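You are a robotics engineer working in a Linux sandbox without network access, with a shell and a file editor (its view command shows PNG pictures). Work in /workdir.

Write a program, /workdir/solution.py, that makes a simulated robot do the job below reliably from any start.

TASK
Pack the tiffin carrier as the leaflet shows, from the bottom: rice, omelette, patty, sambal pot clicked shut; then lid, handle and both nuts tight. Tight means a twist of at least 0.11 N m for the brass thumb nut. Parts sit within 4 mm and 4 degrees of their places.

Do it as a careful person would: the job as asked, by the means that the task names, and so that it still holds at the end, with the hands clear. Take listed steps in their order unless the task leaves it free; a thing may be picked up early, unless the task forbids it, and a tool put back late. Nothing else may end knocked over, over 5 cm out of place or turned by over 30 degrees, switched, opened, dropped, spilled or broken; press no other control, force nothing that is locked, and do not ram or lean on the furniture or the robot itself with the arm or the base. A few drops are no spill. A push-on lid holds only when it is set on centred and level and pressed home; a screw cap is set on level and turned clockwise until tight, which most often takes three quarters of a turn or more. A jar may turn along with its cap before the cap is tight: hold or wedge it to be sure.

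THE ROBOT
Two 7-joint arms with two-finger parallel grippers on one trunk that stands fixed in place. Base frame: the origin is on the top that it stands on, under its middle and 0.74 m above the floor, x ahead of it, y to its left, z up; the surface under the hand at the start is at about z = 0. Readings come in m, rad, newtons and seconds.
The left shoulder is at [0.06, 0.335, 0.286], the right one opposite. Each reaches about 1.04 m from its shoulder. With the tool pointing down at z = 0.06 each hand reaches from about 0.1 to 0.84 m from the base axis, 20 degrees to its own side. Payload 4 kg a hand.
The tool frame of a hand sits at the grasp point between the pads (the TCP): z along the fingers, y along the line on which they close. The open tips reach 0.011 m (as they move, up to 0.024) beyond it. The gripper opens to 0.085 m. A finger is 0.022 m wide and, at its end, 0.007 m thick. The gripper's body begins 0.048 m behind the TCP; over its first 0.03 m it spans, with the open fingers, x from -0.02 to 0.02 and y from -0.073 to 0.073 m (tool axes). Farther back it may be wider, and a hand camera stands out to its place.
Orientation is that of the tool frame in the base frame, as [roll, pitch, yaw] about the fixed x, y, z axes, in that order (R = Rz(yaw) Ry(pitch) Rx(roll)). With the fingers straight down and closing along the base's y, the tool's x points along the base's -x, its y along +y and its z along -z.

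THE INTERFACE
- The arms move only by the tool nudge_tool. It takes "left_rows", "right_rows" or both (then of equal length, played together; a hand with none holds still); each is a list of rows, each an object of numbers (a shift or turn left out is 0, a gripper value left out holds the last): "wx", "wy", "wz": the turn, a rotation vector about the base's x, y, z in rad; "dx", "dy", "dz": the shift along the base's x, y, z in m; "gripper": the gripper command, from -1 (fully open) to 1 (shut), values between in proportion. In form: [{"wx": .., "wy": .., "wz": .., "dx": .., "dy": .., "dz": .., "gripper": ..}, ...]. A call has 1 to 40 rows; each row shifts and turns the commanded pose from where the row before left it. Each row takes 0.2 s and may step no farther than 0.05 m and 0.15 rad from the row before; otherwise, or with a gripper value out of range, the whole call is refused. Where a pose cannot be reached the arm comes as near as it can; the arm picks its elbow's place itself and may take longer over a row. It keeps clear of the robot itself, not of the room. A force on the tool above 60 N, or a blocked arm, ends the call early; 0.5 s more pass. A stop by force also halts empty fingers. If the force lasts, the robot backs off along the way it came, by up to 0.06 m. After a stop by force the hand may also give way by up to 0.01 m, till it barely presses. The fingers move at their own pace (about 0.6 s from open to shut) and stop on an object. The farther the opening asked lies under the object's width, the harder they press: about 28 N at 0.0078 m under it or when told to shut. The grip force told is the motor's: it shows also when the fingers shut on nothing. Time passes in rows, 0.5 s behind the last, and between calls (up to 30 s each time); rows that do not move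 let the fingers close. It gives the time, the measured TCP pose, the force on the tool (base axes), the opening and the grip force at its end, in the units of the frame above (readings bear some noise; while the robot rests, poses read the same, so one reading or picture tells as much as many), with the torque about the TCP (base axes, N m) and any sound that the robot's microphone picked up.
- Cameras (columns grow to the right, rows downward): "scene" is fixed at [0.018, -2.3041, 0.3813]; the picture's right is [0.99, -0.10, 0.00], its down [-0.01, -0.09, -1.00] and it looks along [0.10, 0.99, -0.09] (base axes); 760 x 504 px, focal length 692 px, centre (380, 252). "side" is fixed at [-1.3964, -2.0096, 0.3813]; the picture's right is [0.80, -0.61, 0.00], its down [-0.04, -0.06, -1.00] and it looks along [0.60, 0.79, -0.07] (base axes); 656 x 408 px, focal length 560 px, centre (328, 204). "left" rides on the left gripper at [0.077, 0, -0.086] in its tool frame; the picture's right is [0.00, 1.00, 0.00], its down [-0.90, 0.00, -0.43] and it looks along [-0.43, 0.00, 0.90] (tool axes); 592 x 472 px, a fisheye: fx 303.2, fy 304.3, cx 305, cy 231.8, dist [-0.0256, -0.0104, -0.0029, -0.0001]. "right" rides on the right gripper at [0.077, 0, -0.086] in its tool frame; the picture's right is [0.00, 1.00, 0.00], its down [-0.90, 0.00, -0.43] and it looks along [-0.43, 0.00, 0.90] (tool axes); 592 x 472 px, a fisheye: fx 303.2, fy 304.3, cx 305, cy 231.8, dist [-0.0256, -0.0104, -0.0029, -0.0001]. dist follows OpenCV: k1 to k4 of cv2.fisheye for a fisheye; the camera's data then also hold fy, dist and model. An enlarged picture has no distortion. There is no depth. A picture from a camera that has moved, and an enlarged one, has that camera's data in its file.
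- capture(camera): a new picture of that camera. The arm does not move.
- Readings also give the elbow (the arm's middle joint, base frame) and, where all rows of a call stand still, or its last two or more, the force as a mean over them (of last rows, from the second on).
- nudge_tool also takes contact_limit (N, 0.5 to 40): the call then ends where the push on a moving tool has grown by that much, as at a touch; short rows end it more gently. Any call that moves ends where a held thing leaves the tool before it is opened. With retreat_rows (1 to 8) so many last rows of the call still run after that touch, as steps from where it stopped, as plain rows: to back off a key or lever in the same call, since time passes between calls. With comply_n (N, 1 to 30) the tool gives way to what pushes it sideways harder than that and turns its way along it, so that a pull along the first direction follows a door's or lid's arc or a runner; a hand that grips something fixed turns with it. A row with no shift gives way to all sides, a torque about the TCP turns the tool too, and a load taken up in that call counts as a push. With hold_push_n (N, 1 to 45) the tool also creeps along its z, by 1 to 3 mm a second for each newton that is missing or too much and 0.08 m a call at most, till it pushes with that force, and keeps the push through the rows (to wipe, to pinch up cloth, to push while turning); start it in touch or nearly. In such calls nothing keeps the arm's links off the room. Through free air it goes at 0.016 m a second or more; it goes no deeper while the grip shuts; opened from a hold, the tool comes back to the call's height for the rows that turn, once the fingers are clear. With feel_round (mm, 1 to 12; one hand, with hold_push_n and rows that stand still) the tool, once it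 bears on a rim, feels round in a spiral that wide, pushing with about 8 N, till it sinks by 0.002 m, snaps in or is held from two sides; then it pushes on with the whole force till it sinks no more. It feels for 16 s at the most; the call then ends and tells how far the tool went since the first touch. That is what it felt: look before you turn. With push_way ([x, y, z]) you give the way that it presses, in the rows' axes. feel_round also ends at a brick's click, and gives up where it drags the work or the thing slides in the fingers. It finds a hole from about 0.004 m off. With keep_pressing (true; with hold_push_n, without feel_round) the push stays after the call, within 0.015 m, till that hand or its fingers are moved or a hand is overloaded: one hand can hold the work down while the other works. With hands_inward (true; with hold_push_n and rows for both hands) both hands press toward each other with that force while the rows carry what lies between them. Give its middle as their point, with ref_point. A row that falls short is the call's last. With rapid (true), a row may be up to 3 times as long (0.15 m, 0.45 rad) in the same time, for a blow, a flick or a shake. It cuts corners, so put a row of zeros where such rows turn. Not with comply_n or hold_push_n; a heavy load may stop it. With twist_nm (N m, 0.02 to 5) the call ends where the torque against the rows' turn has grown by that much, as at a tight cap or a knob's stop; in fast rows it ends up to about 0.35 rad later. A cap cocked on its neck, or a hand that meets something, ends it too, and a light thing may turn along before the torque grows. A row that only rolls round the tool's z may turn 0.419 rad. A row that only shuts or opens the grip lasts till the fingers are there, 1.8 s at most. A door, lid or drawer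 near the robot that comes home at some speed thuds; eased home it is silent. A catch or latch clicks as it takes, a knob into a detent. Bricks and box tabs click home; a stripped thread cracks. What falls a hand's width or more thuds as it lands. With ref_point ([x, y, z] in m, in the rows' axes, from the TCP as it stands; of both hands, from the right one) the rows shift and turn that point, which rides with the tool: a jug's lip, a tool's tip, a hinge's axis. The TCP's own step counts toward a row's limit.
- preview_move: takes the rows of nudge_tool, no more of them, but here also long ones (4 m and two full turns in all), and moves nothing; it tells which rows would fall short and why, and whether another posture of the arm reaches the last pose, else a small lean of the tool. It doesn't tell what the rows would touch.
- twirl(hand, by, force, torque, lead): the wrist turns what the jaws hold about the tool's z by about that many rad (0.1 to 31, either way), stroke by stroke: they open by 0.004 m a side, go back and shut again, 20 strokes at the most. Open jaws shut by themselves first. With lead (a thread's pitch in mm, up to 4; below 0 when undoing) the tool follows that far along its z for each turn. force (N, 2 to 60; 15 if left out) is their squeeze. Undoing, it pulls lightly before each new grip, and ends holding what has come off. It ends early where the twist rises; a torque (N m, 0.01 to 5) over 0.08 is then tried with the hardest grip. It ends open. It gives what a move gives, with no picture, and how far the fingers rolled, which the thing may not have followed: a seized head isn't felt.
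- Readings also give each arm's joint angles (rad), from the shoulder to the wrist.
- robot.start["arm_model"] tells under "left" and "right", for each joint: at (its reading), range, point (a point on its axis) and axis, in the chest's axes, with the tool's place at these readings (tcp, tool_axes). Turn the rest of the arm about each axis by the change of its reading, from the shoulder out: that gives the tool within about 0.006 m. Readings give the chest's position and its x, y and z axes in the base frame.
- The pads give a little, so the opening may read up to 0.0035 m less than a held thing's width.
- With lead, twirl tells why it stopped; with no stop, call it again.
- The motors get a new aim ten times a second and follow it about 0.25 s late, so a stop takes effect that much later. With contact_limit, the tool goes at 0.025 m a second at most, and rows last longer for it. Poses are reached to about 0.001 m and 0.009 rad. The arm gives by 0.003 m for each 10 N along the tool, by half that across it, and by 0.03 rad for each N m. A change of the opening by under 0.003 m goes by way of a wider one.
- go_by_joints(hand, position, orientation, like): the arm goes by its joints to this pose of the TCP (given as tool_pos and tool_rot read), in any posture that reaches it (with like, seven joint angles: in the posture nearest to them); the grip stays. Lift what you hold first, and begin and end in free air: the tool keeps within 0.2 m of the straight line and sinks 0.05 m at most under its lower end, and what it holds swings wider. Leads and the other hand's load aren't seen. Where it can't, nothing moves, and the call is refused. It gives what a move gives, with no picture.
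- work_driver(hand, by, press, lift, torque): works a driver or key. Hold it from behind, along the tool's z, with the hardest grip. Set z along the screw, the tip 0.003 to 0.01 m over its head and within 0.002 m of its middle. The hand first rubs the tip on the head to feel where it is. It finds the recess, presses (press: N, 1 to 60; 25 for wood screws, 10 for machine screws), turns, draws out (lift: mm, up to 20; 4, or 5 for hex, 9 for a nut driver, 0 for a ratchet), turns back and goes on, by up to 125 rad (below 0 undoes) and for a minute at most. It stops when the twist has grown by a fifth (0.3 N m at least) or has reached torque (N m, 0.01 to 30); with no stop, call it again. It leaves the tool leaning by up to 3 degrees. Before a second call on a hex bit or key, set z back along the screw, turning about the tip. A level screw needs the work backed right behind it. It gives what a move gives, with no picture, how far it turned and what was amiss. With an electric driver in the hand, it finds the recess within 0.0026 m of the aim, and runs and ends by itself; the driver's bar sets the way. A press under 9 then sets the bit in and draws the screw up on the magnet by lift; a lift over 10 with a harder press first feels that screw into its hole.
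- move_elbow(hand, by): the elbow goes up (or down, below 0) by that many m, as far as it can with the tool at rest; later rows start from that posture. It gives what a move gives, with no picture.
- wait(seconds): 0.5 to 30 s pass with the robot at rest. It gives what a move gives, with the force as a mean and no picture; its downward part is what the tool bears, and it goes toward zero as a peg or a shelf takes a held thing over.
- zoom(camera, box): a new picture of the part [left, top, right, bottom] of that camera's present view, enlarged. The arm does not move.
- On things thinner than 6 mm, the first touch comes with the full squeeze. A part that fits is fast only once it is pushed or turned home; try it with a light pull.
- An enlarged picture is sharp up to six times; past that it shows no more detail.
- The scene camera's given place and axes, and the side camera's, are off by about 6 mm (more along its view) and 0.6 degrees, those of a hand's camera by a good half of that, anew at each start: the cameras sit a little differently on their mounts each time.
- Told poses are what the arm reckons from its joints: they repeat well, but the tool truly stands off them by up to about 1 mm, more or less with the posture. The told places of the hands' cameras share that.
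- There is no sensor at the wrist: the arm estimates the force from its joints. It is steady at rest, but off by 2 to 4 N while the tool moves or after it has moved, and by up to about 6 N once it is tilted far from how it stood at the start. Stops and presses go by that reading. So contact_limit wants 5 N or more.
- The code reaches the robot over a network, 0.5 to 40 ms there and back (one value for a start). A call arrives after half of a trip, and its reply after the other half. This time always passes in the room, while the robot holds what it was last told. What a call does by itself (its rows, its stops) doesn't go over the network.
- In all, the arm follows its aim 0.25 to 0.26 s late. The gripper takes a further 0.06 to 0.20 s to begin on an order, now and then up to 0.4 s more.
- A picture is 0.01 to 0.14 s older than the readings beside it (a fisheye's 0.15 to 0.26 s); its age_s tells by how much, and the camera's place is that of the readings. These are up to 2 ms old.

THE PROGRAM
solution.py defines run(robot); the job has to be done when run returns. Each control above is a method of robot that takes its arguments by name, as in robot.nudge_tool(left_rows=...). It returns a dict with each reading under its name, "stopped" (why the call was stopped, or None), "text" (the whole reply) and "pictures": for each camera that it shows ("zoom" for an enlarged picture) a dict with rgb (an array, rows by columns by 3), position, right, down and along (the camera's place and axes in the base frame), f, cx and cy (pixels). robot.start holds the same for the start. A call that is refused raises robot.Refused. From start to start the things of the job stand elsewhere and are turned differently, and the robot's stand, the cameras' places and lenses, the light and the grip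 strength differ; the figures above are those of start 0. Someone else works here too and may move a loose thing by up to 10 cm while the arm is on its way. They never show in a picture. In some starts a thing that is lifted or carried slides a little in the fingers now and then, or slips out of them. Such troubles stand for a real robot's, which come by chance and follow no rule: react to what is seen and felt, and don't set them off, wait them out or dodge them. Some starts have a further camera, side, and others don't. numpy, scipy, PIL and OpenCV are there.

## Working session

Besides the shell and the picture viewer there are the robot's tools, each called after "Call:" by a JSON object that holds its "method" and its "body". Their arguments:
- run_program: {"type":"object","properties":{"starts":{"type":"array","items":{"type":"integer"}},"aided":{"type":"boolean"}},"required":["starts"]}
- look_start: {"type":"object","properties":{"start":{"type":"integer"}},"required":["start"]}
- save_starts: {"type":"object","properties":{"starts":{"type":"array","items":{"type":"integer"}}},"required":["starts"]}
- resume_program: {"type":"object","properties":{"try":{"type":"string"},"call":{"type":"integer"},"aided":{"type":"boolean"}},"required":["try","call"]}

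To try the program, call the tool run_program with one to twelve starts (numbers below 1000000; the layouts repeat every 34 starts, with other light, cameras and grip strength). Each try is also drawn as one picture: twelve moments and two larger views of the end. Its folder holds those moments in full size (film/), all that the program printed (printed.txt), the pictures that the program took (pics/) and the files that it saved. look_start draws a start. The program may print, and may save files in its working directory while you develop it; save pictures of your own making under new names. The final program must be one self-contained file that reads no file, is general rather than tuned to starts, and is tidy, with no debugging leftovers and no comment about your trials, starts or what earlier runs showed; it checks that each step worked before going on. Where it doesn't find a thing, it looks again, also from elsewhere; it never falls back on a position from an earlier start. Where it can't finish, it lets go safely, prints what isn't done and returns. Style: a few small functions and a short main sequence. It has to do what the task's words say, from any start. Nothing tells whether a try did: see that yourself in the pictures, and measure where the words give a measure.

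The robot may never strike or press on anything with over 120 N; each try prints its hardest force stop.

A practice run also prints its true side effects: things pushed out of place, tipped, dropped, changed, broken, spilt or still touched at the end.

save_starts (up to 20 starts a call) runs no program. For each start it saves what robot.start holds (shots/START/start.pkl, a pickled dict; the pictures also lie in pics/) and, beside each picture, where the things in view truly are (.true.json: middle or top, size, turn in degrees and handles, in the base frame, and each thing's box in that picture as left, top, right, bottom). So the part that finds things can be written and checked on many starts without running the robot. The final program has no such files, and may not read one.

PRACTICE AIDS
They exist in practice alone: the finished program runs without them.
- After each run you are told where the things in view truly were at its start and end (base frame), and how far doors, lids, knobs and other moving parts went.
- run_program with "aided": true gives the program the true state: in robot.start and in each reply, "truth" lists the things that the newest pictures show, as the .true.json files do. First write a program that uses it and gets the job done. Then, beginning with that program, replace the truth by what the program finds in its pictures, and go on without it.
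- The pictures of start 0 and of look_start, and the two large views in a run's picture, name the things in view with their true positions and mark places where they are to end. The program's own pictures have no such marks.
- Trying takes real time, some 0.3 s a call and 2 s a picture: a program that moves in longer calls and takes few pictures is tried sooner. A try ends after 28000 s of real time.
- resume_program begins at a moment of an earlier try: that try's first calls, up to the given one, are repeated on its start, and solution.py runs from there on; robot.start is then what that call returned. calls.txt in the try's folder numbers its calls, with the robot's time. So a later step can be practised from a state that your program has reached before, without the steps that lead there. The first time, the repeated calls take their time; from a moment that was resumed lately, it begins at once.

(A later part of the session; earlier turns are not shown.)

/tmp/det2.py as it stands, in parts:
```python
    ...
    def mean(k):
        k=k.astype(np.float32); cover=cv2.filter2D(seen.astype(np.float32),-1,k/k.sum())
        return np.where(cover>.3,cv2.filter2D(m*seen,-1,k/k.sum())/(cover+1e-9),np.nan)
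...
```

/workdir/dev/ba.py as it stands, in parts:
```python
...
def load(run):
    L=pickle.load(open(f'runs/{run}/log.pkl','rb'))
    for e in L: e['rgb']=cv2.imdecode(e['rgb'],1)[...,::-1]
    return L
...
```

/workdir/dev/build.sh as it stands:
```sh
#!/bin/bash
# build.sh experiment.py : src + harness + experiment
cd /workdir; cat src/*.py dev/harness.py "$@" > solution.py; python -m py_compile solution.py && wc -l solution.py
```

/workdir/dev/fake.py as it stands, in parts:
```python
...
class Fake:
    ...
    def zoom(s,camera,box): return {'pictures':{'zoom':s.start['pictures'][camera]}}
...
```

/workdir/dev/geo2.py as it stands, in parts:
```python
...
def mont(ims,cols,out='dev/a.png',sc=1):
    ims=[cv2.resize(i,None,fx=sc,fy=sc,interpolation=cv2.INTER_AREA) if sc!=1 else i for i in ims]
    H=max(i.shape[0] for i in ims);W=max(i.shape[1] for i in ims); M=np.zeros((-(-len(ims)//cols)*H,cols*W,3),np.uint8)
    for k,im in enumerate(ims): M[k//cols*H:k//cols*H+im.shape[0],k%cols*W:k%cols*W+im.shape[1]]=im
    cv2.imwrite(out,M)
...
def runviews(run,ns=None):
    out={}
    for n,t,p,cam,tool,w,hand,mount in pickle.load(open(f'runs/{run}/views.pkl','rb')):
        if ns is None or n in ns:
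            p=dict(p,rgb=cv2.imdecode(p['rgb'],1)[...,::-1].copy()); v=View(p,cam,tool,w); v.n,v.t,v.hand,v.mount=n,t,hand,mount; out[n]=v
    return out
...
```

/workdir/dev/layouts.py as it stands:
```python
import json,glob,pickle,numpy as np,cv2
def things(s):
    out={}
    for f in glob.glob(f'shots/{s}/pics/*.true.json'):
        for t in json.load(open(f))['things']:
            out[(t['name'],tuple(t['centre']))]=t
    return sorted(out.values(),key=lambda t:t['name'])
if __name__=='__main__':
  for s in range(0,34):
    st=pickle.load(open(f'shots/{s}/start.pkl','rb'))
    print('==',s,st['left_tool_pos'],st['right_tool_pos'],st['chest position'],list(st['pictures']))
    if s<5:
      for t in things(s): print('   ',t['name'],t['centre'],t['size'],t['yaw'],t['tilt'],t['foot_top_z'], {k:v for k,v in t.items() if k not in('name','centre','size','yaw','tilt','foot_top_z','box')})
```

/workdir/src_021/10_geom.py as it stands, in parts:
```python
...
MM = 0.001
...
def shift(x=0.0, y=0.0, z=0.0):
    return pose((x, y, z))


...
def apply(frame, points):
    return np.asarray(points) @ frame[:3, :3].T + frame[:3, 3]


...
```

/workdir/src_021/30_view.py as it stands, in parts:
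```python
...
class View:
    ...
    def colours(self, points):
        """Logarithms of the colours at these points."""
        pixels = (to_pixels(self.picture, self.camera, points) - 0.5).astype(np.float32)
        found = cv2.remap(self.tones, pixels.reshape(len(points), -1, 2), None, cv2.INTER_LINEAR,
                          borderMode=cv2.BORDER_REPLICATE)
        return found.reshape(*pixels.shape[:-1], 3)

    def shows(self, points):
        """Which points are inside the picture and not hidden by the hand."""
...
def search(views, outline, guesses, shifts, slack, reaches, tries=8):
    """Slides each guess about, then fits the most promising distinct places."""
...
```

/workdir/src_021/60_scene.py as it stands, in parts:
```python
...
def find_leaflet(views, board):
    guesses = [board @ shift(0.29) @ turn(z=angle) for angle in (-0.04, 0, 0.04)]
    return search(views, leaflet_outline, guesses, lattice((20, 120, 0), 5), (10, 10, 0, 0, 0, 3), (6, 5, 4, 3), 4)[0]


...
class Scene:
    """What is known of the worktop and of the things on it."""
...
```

View /workdir/dev/a.png

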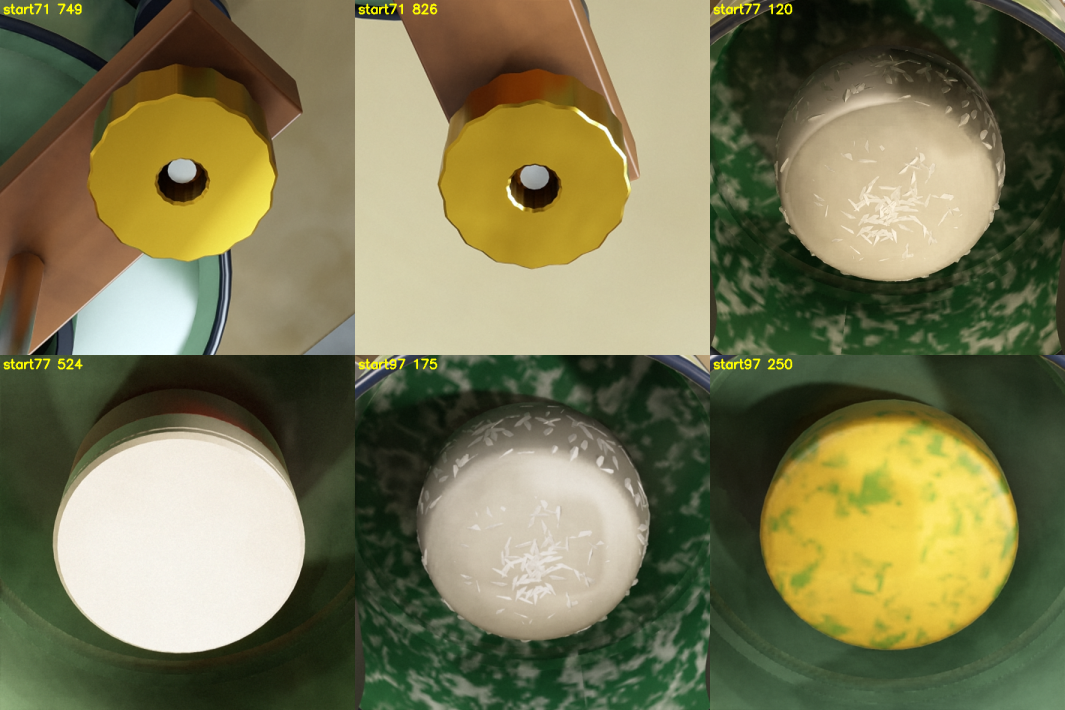

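```bash
cd /workdir; cat dev/drops.py | head -30; python - <<'E'
import pickle,glob,re,numpy as np
L=pickle.load(open('runs/020_start13/spy.pkl','rb'))
ks={}
for n,k,e in L:
    for t in e.get('truth',[]): ks.setdefault(t['name'],set()).update(t)
for k in ('rice mound','potato patty','spring onion omelette','brass thumb nut'): print(k,ks.get(k))
for pre in ('013','016','019','020','021'):
    out=[]
    for f in sorted(glob.glob(f'runs/{pre}_*/out.txt')):
        kind=None
        for l in open(f):
            m=re.search(r' plan ([a-z ]+?) (left|right)',l)
            if m: kind=m[1]
            m=re.search(r'squeeze w ([\d.]+) g ([\d.]+)',l)
            if m and kind in('rice','omelette','patty'): out.append((float(m[2]),kind[0]))
    print(pre,len(out),' '.join('%.1f%s'%o for o in sorted(out)[-9:]))
E
python dev/drops.py 021 | tail -30
```

```text
import sys,glob,pickle,re,numpy as np
for r in sorted(sum([glob.glob(f'runs/{a}*') for a in sys.argv[1:]],[])):
    try: L=pickle.load(open(r+'/spy.pkl','rb')); T=open(r+'/out.txt').read().split('\n')
    except Exception: continue
    kind=None; sq=None
    for l in T:
        m=re.match(r'\[(\d+) (\d+)s\]\s+(.*)',l)
        if not m: continue
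        if m[3].startswith('PACK'): kind=m[3][5:]
        if m[3].startswith('squeeze'): sq=int(m[2])
        if 'thud' in m[3]:
            n=int(m[1]); e=L[n][2]; h='left' if 'left hand' in m[3] else 'right'
            tl={}
            for _,_,f in L[n+1:n+45]:
                for t in f.get('truth') or []:
                    if t.get('tilt',0)>30 and 'leaflet' not in t['name']: tl[t['name']]=t['tilt']
            print(r[5:],n,kind,L[n][0],'t+%d'%(int(m[2])-(sq or 0)),'at',np.round(e[h+'_tool_pos'],2),tl)
rice mound {'yaw', 'size', 'centre', 'name', 'foot_top_z', 'tilt'}
potato patty {'yaw', 'size', 'centre', 'name', 'foot_top_z', 'tilt'}
spring onion omelette {'yaw', 'size', 'centre', 'name', 'foot_top_z', 'tilt'}
brass thumb nut {'yaw', 'size', 'centre', 'name', 'foot_top_z', 'tilt'}
013 56 4.7p 4.9o 4.9p 5.0p 5.0r 5.1o 5.2o 5.8o 5.9o
016 71 5.9p 6.0o 6.0r 6.3p 6.8o 6.8r 7.4o 7.6o 23.2r
019 22 3.9r 4.0r 4.0r 4.1o 4.3o 4.3r 4.8o 4.8r 5.1r
020 27 4.5r 4.5r 4.6o 4.6r 4.6r 4.7p 4.9o 4.9o 5.4o
021 65 5.4p 5.4r 5.6o 5.7r 5.8o 5.8r 6.6r 7.9r 24.4p
021_start68 290 omelette go_by_joints t+12 at [ 0.38 -0.    0.33] {}
021_start68 553 sambal pot go_by_joints t+7 at [0.34 0.1  0.34] {}
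021_start70 36 tin nudge_tool t+4 at [0.24 0.3  0.24] {}
021_start81 522 pot lid go_by_joints t+7 at [ 0.46 -0.41  0.33] {}
021_start83 189 omelette nudge_tool t+5 at [0.32 0.26 0.33] {}
021_start83 544 handle nudge_tool t+5 at [ 0.46 -0.16  0.33] {}
021_start97 55 tin nudge_tool t+26 at [0.2  0.   0.25] {}
```

```bash
cd /workdir; ls; ls dev | tr '\n' ' '; ls runs | head -12 | tr '\n' ' '; ls runs/001*/pics runs/002*/pics 2>/dev/null | head -40 | tr '\n' ' '; cat start0/pics/000_left.true.json 2>/dev/null | head -c 600
```

```text
__pycache__
dev
pics
runs
shots
solution.py
src
src_010
src_012
src_013
src_016
src_020
src_021
start0
a.png b.png ba.py base.py build.sh cal.pkl calls.py colors.py dent.py drops.py ed.py ex1.py ex10.py ex11.py ex12.py ex13.py ex14.py ex15.py ex2.py ex3.py ex4.py ex5.py ex6.py ex7.py ex8.py ex9.py fake.py fing.py geo1.py geo2.py harness.py harness_old.py layouts.py m0.png m1.png m2.png mc.py mk_bench.py mont.py moves.py padfit.py plan.py plan0.png plan1.png plan2.png reach.py show.py slips.py stats.py t_59.py t_after.py t_carrier.py t_close.py t_dbg.py t_find.py t_flip.py t_hold.py t_hshape.py t_hvar.py t_in.py t_in2.py t_in3.py t_loc.py t_mc.py t_mc2.py t_meet.py t_nut.py t_plan.py t_post.py t_pot.py t_pot2.py t_resurvey.py t_rice.py t_tin.py t_tin2.py t_tinshape.py t_why.py 003_start0 004_start13 004_start19 004_start4 005_start27 006_start13 006_start8 007_start13 007_start8 008_start0 008_start11 008_start15 
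```

```bash
cd /workdir; cat dev/dent.py | head -20; ls pics | head; ls runs/003_start0 runs/003_start0/pics | head -40 | tr '\n' ' '; python - <<'E'
exec(open('dev/geo2.py').read())
import os
# best view of the leaflet: rectify from survey views
V=runviews('021_start86'); vs=[v for v in V.values() if 'dist' in v.picture][:4]
B=shift(.288,-.138); sc=Scene(B); Lf=find_leaflet(vs,B)
u,w=np.meshgrid(np.linspace(210,-210,1260),np.linspace(1,0,900))
P=apply(Lf,np.stack([-96.5+151.5*w,u,2+262*w],-1)*MM)
ims=[]
for v in vs:
    ok=v.shows(P); print(ok.mean())
    ims.append(((np.exp(v.colours(P))-12)*ok[...,None]).clip(0,255).astype(np.uint8)[...,::-1])
mont([ims[1],ims[3]],2,sc=.6)
E
```

```text
exec(open('dev/geo2.py').read())
import re
ims=[]
for run in sys.argv[1:]:
    ns=[(int(m[1]),m[2]) for m in re.finditer(r'\[(\d+) \d+s\]   locate (patty|omelette|rice)',open(f'runs/{run}/out.txt').read())]
    V=runviews(run,[n for n,_ in ns]); N=notes(run)
    for n,name in ns:
        if name=='rice': continue
        k={'patty':PATTY,'omelette':OMELETTE}[name]; v=V[n]; P=N[n][1]
        f=edge_offsets(v.smoothed(P[:3,3],.0015),k.outline,P,.002); rad=unit((f[:,:3]-P[:3,3])*(1,1,0)); sg=np.sum(rad*f[:,3:6],1); f=f[abs(sg)>.5]; rad=rad[abs(sg)>.5]; sg=sg[abs(sg)>.5]
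        l=rad@v.tool[:3,:3]; a=np.arctan2(l[:,1],l[:,0]); A=np.c_[np.ones(len(a)),np.cos(a),np.sin(a),np.cos(2*a),np.sin(2*a)]; y=f[:,6]/sg*1e3; w=f[:,7].copy()
        for i in range(5): c=np.linalg.lstsq(A*w[:,None],y*w,rcond=None)[0]; w=f[:,7]/(1+((y-A@c)/.4)**2)
        print(run,n,name,'dia x %.1f y %.1f skew %.1f'%(2*(k.radius+c[0]+c[3]),2*(k.radius+c[0]-c[3]),4*c[4]),'z %.0f'%(P[2,3]*1e3))
        if name=='patty': ims.append(draw(v,k.outline,P,r=1.5))
mont(ims,6,sc=.42)
runs/003_start0: calls.txt film film.png pics printed.txt solution.py  runs/003_start0/pics: 000_left.json 000_left.png 000_right.json 000_right.png 000_scene.json 000_scene.png 000_side.json 000_side.png 003_right.json 003_right.png 006_right.json 006_right.png 007_zoom.json 007_zoom.png 008_right.json 008_right.png 009_zoom.json 009_zoom.png 010_right.json 010_right.png 011_zoom.json 011_zoom.png 012_right.json 012_right.png 013_zoom.json 013_zoom.png 014_right.json 014_right.png 015_zoom.json 015_zoom.png 016_right.json 0.07091975308641975
0.5743253968253968
0.10284126984126984
0.6684171075837743
```

View /workdir/dev/a.png

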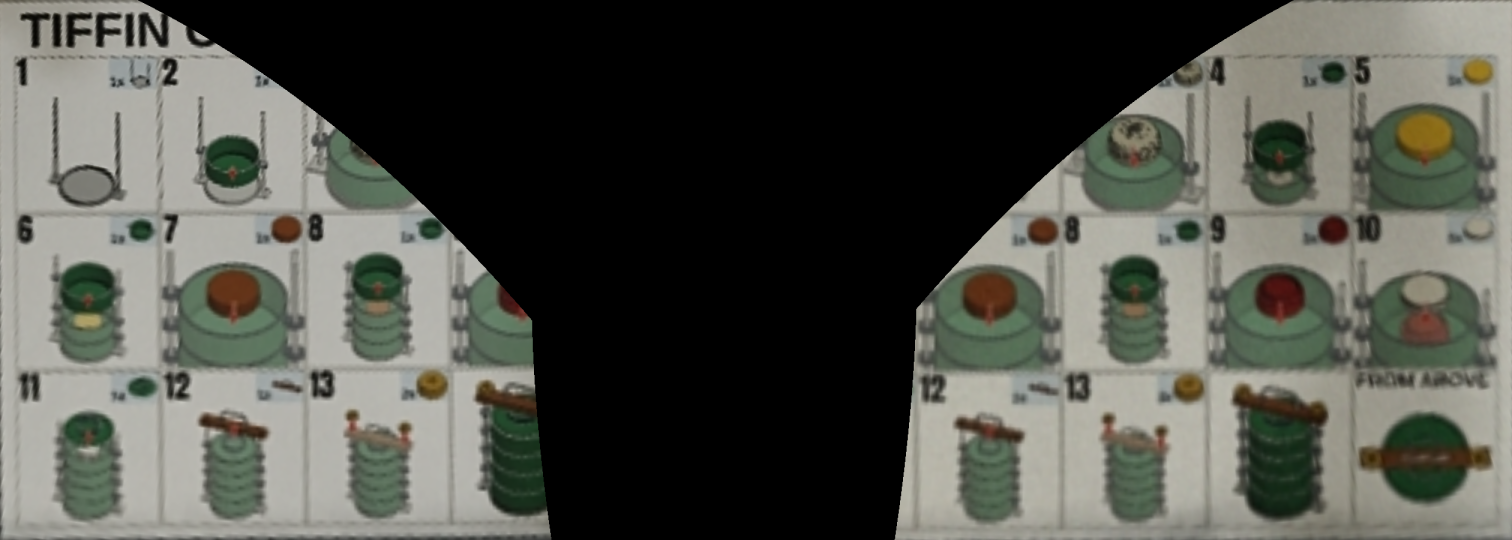

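```bash
cd /workdir; python - <<'E'
import cv2,glob,numpy as np
fs=sorted(glob.glob('runs/003_start0/pics/*zoom.png')); print(len(fs),[f[-12:-9] for f in fs])
ims=[cv2.resize(cv2.imread(f),(200,160)) for f in fs[:40]]
while len(ims)%8: ims.append(ims[0]*0)
cv2.imwrite('dev/b.png',np.vstack([np.hstack(ims[i:i+8]) for i in range(0,len(ims),8)]))
E
```

```text
17 ['007', '009', '011', '013', '015', '017', '019', '022', '024', '026', '031', '033', '035', '037', '040', '042', '044']
```

View /workdir/dev/b.png

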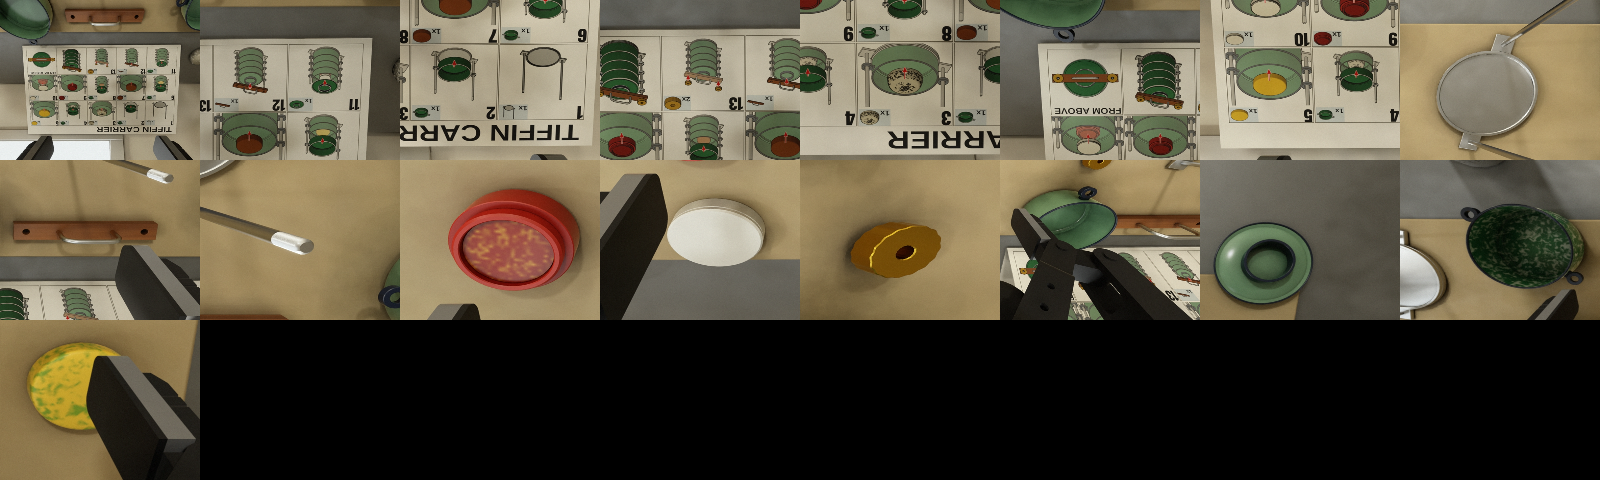

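```bash
cd /workdir; cat dev/ex14.py; cat dev/slips.py | head -30; for r in runs/016_*; do echo -n "$r drops $(grep -c DROP $r/out.txt) seated $(grep -c ' seated' $r/out.txt) : "; tail -2 $r/out.txt | tr '\n' ' ' | cut -c1-120; echo; done
```

```text
ATTEMPTS=5
DROPPED=set(); RNG=None
def _drop(job,tool):
    load=job.load; k=load.part.kind; stage=len(job.scene.stack)
    if stage in DROPPED or not k.is_soft: return
    DROPPED.add(stage); arm=load.arm
    a=RNG.uniform(0,7); r=RNG.uniform(.012,.022)
    arm.move(shift(r*np.cos(a),r*np.sin(a))@arm.tool)
    arm.set_grip(arm.width+.012)
    say('DROP',k.name,'u 1',arm.tool[:3,3]*1e3)
    raise Trouble('dropped on purpose')
hook(Job,'mount',before=_drop)
hook(Job,'unpack',before=lambda s,f:say('UNPACK'))
def main(robot):
    global RNG
    RNG=np.random.default_rng(int(abs(robot.start['left_tool_pos'][0])*1e6+robot.start['pictures']['left']['rgb'].sum())%2**31)
    job=Job(robot); job.insist(job.calibrate); job.insist(job.survey); sc=job.scene
    for _ in range(12):
        if len(sc.stack)>=4: break
        try: job.insist(job.pack_next)
        except Trouble: print('Not done:',sc.to_pack[0].name); break
    job.withdraw()
import sys,pickle,glob,re,numpy as np
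np.set_printoptions(precision=0,suppress=True)
for r in sorted(sum([glob.glob(f'runs/{a}*') for a in sys.argv[1:]],[])):
  try: T=open(r+'/out.txt').read().split('\n'); L=pickle.load(open(r+'/spy.pkl','rb'))
  except Exception: continue
  kind=None; ts=None; last=-9; n=0; out=[]
  for l in T:
    m=re.match(r'\[(\d+) (\d+)s\]\s+(.*)',l)
    if not m: continue
    i,t,s=int(m[1]),int(m[2]),m[3]
    if s.startswith('PACK'): kind=s[5:]
    if s.startswith('squeeze'): ts=t; n+=1; sq=s[8:]
    if s.startswith('lower'): ts=None
    if ts and ('thud' in s or 'left the tool' in s):
      e=L[i][2]; k=L[i][1]; h=k.get('hand') or ('left' if 'left_rows' in k else 'right')
      out.append(f"   {i} {kind} {sq} after {t-ts}s at {np.array(e[h+'_tool_pos'])*1e3} {L[i][0][:5]} {'thud' if 'thud' in s else ''} {'left' if 'left the' in s else ''}"); ts=None
  print(r[5:],'grips',n,'slips',len(out)); print(*out,sep='\n') if out else 0
runs/016_start1 drops 1 seated 1 : [582 1141s]  set down [362.3 398.7  51.5] [589 1159s]   lower -0.2 F [-1.2, 0.6, 0.2] off [ 0.1 -0.3] stop 

runs/016_start11 drops 7 seated 11 : [1236 2482s]   locate nut 0.68 at [ 327.54 -181.6   216.82] tilt 2.1 | err [ 0.24 -0.55] foot 217 tilt 0 moved 0.4 [1236

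runs/016_start14 drops 4 seated 10 : Trouble: there is no way to take hold of the handle Not done: handle 

runs/016_start16 drops 10 seated 12 : [1108 2152s]   locate nut 0.70 at [ 323.46 -253.88  217.23] tilt 0.6 | err [ 0.38 -0.84] foot 217 tilt 0 moved 0.7 [1108

runs/016_start19 drops 7 seated 13 : [1169 2227s]   locate nut 0.67 at [290.26 -52.33 217.38] tilt 1.8 | err [ 0.01 -0.29] foot 217 tilt 0 moved 0.4 [1169 22

runs/016_start21 drops 4 seated 8 : [989 1736s]  set down [395.5 414.6  42.5] [996 1750s]   lower -0.7 F [2.2, -0.7, 3.3] off [-0.8  0.1] stop 

runs/016_start25 drops 5 seated 8 : Trouble: the handle is not to be seen Not done: handle 

runs/016_start27 drops 7 seated 12 : [1004 1996s]   locate nut 0.74 at [411.61 194.83 216.1 ] tilt 1.0 | err [-0.25  0.84] foot 217 tilt 0 moved 0.4 [1004 19

runs/016_start32 drops 7 seated 8 : [1351 2699s]   locate nut 0.75 at [ 272.22 -203.79  219.15] tilt 1.2 | err [0.38 0.18] foot 217 tilt 0 moved 0.9 [1351 2

runs/016_start4 drops 3 seated 4 : Trouble: there is no way to take hold of the tin Not done: tin 

runs/016_start6 drops 5 seated 12 : [1050 2091s]   locate nut 0.68 at [322.03 -39.26 217.31] tilt 0.8 | err [ 0.03 -0.16] foot 217 tilt 0 moved 0.5 [1050 20

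runs/016_start8 drops 3 seated 3 : [769 1428s]  set down [ 317.  -150.2   52.5] [775 1442s]   lower -0.1 F [-0.2, 0.3, 1.9] off [-0.2 -0.4] stop 
```

```bash
cd /workdir; cat dev/ex13.py; for s in 1 4 8 21 25 32; do echo "== $s"; grep -E "DROP|Trouble|Not done" runs/016_start$s/out.txt | cut -c1-100 | uniq -c | tail -7; done
```

```text
def main(robot):
    job=Job(robot); job.calibrate(); L,R=job.arms
    job.park(L)
    out=[]
    job.travel(R,shift(.4,-.35,.33)@turn(z=np.pi/2)@FINGERS_DOWN)
    for a in (0,np.pi/4,np.pi/2,-np.pi/2):
        R.roll_to(a); R.act('wait',seconds=1)
        p=robot.capture(camera='scene')['pictures']['scene']; cam=camera_pose(p)
        c=to_pixels(p,cam,apply(R.tool,(0,0,-.14))); h=70
        z=robot.zoom(camera='scene',box=[int(c[0]-h),int(c[1]-h),int(c[0]+h),int(c[1]+h)])['pictures']['zoom']
        out.append((z,R.tool,R.width))
    pickle.dump(out,open('hand.pkl','wb'))
== 1
      1 Trouble: dropped on purpose
      2 Trouble: there is no way to take hold of the rice
      1 Trouble: the rice is not where it was
      1 Trouble: there is no way to take hold of the rice
      1 Not done: rice
      5 Trouble: the tin does not come to its seat
      1 Not done: tin
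== 4
      1 Trouble: dropped on purpose
      1 [403 778s] DROP omelette u 0.56 [291.6  93.2 329.8]
      1 Trouble: dropped on purpose
      1 [477 910s] DROP tin u 0.53 [128.5  65.1 330.2]
      1 Trouble: dropped on purpose
      4 Trouble: there is no way to take hold of the tin
      1 Not done: tin
== 8
      1 Trouble: dropped on purpose
      1 [297 500s] DROP omelette u 0.75 [283.5  24.7 330. ]
      1 Trouble: dropped on purpose
      4 Trouble: the omelette is not to be seen
      1 Not done: omelette
      5 Trouble: the tin does not come to its seat
      1 Not done: tin
== 21
      1 Trouble: the left arm fell short
      1 [577 1013s] DROP pot lid u 0.95 [233.5  24.7 329.4]
      1 Trouble: dropped on purpose
      4 Trouble: there is no way to take hold of the pot lid
      1 Not done: pot lid
      5 Trouble: the lid does not come to its seat
      1 Not done: lid
== 25
      1 Not done: pot lid
      1 [719 1395s] DROP lid u 0.20 [407.6 513.5 329.5]
      1 Trouble: dropped on purpose
      1 [787 1511s] DROP handle u 0.90 [261.  164.4 330. ]
      1 Trouble: dropped on purpose
      4 Trouble: the handle is not to be seen
      1 Not done: handle
== 32
      4 Trouble: the sambal pot is not to be seen
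      1 Not done: sambal pot
      1 [1038 1945s] DROP lid u 0.60 [311.7  82.  330. ]
      1 Trouble: dropped on purpose
      1 [1148 2106s] DROP nut u 0.17 [ 275.2 -508.4  329.9]
      1 Trouble: dropped on purpose
      1 Trouble: stopped in row 4 (right hand): the held thing left the tool; the commanded pose is now the 
```

```bash
cd /workdir; awk '/pickle.dump\(SPY.log/{f=1;next} f' runs/016_start1/solution.py; for s in 11 16 27 6 14; do echo "== $s"; grep -B3 -E "Not done" runs/016_start$s/out.txt | cut -c1-110 | tail -4; done; python - <<'E'
import pickle,glob,re,numpy as np
# where did natural slips happen (height, distance to carrier)?
for r in sorted(glob.glob('runs/01[23]_*')+glob.glob('runs/021_*')):
    try: T=open(r+'/out.txt').read().split('\n'); L=pickle.load(open(r+'/spy.pkl','rb'))
    except Exception: continue
    fr=None; kind=None; out=[]
    for i,l in enumerate(T):
        m=re.search(r'frame \[(.*?)\]',l)
        if m: fr=np.array(m[1].split(),float)[:2]/1e3
        m=re.match(r'\[(\d+) (\d+)s\]\s+(.*)',l)
        if m and m[3].startswith('PACK'): kind=m[3][5:]
        if m and m[3].startswith('plan'): h='left' if ' left ' in m[3] else 'right'
        if m: n=int(m[1])
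        if l.startswith('Trouble') and ('held thing' in l or 'no proper hold' in l):
            j=i
            while not re.search(r'squeeze',T[j]): j-=1
            n0=int(T[j][1:].split()[0]); k=next((q for q in range(n0+1,len(L)) if h+'_grip_force' in L[q][2] and (L[q][2][h+'_grip_force']<.8 or L[q][2][h+'_width']<.0015 or 'held thing' in str(L[q][2].get('stopped')))),n0)
            p=np.array(L[k][2][h+'_tool_pos']); out.append('%s z%.0f d%.0f'%(kind,p[2]*100,np.linalg.norm(p[:2]-fr)*100))
    if out: print(r[5:],'; '.join(out))
E
```

```text
ATTEMPTS=5
DROPPED=set(); RNG=None
def _drop(job):
    load=job.load; k=load.part.kind; stage=len(job.scene.stack)
    if stage in DROPPED: return
    DROPPED.add(stage)
    if RNG.random()>{TIN:.2,NUT:.5}.get(k,.75): return
    arm=load.arm; pl=Planner(job.scene,load.part); s=pl.seating(arm,load.hold)
    if s is None: return
    job.park(job.other(arm))
    for t in pl.way_up(arm,arm.tool): arm.move(t,.04)
    a=arm.tool; b=pl.way_up(arm,s[1][0])[1]; d=(b-a)[:3,3]; u=RNG.uniform(0,1)
    arm.swing(pl.aloft(arm,shift(*d*u)@a))
    v=unit(d)*RNG.uniform(0,.02); row=dict(dx=v[0],dy=v[1],wz=RNG.uniform(-.08,.08))
    arm.act('nudge_tool',may_stop=True,**{arm.hand+'_rows':[row]*2+[dict(row,gripper=max(-1,1-2*(arm.width+.012)/OPEN))]*3})
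    say('DROP',k.name,'u %.2f'%u,arm.tool[:3,3]*1e3)
    raise Trouble('dropped on purpose')
hook(Job,'carry_over',before=_drop)
def main(robot):
    global RNG
    RNG=np.random.default_rng(int(abs(robot.start['left_tool_pos'][0])*1e6+robot.start['pictures']['left']['rgb'].sum())%2**31)
    job=Job(robot); job.insist(job.calibrate); job.insist(job.survey); sc=job.scene
    while sc.to_pack:
        try: job.insist(job.pack_next)
        except Trouble:
            k,x,z=ORDER[len(sc.stack)]; print('Not done:',k.name)
            if k not in SMALL: break
            job.withdraw(); job.lookout=None; sc.mishaps,sc.misses=[],[]
            for _ in range(1+(k is POT)): k,x,z=ORDER[len(sc.stack)]; sc.stack.append(Part(k,shift(x*MM,0,z*MM)))
            if sc.to_pack: job.insist(job.survey)
    job.withdraw()
== 11
[516 1012s] survey 9 board [ 337.17 -189.79   -0.07] frame [ 265.31 -159.95  160.81]
[516 1012s] PACK omelette
Trouble: the omelette is not to be seen
Not done: omelette
== 16
[235 441s] survey 12 board [ 339.23 -188.62   -0.3 ] frame [ 324.59 -187.22   90.05]
[235 441s] PACK rice
Trouble: there is no way to take hold of the rice
Not done: rice
== 27
[478 876s] survey 7 board [338.35 213.06   0.09] frame [346.75 212.65 164.77]
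[478 876s] PACK patty
Trouble: the patty is not to be seen
Not done: patty
== 6
[194 372s] survey 12 board [339.16   9.42  -0.25] frame [307.91  24.46 103.7 ]
[194 372s] PACK rice
Trouble: there is no way to take hold of the rice
Not done: rice
== 14
[801 1322s] survey 3 board [340.69  76.11  -1.1 ] frame [284.68 120.63 175.14]
[801 1322s] PACK handle
Trouble: there is no way to take hold of the handle
Not done: handle
012_start10 tin z28 d5; rice z4 d37; rice z4 d37; rice z3 d36; rice z4 d37; rice z5 d35; rice z4 d35; rice z4 d36; rice z4 d36
012_start13 patty z17 d60; patty z33 d67
012_start28 rice z8 d0; pot lid z33 d9; pot lid z33 d9; pot lid z38 d50; pot lid z33 d9; pot lid z38 d50; pot lid z38 d50; pot lid z38 d50; pot lid z33 d9
012_start31 rice z8 d44; rice z8 d44; rice z8 d46; rice z8 d46; omelette z33 d27; omelette z33 d34
012_start4 rice z7 d33; rice z7 d33; tin z9 d46; tin z10 d43; tin z10 d43; lid z9 d45
012_start5 rice z33 d37; rice z26 d0; handle z30 d15; nut z9 d45; nut z9 d45
012_start9 tin z10 d27; tin z10 d27
013_start41 rice z33 d30
013_start54 patty z19 d0; sambal pot z8 d30
021_start101 patty z3 d47
021_start68 rice z11 d0; omelette z33 d23; patty z28 d0; sambal pot z34 d13
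021_start70 tin z24 d24
021_start71 omelette z22 d38; patty z8 d51; tin z10 d15
021_start73 rice z4 d14
021_start77 sambal pot z38 d49
021_start81 pot lid z33 d51
021_start83 omelette z33 d45; handle z33 d14
021_start97 tin z25 d5; handle z8 d25
021_start99 tin z10 d19
```

```bash
cd /workdir; awk '/pickle.dump\(SPY.log/{f=1;next} f' runs/016_start1/solution.py | sed 's/^ATTEMPTS=5/ATTEMPTS=6; Job.tighten=lambda s,n:None; hook(Job,"unpack",before=lambda s,f:say("UNPACK"))/; s/{TIN:.2,NUT:.5}.get(k,.75)/{TIN:.35,NUT:.5}.get(k,.8)/; s/if k not in SMALL: break/if k not in SMALL or (job.lookout and any(sc.is_on_carrier(p) for p in sc.loose)): break/' > dev/ex16.py; cat dev/ex16.py | head -8; dev/build.sh dev/ex16.py
```

```text
ATTEMPTS=6; Job.tighten=lambda s,n:None; hook(Job,"unpack",before=lambda s,f:say("UNPACK"))
DROPPED=set(); RNG=None
def _drop(job):
    load=job.load; k=load.part.kind; stage=len(job.scene.stack)
    if stage in DROPPED: return
    DROPPED.add(stage)
    if RNG.random()>{TIN:.35,NUT:.5}.get(k,.8): return
1740 solution.py
```

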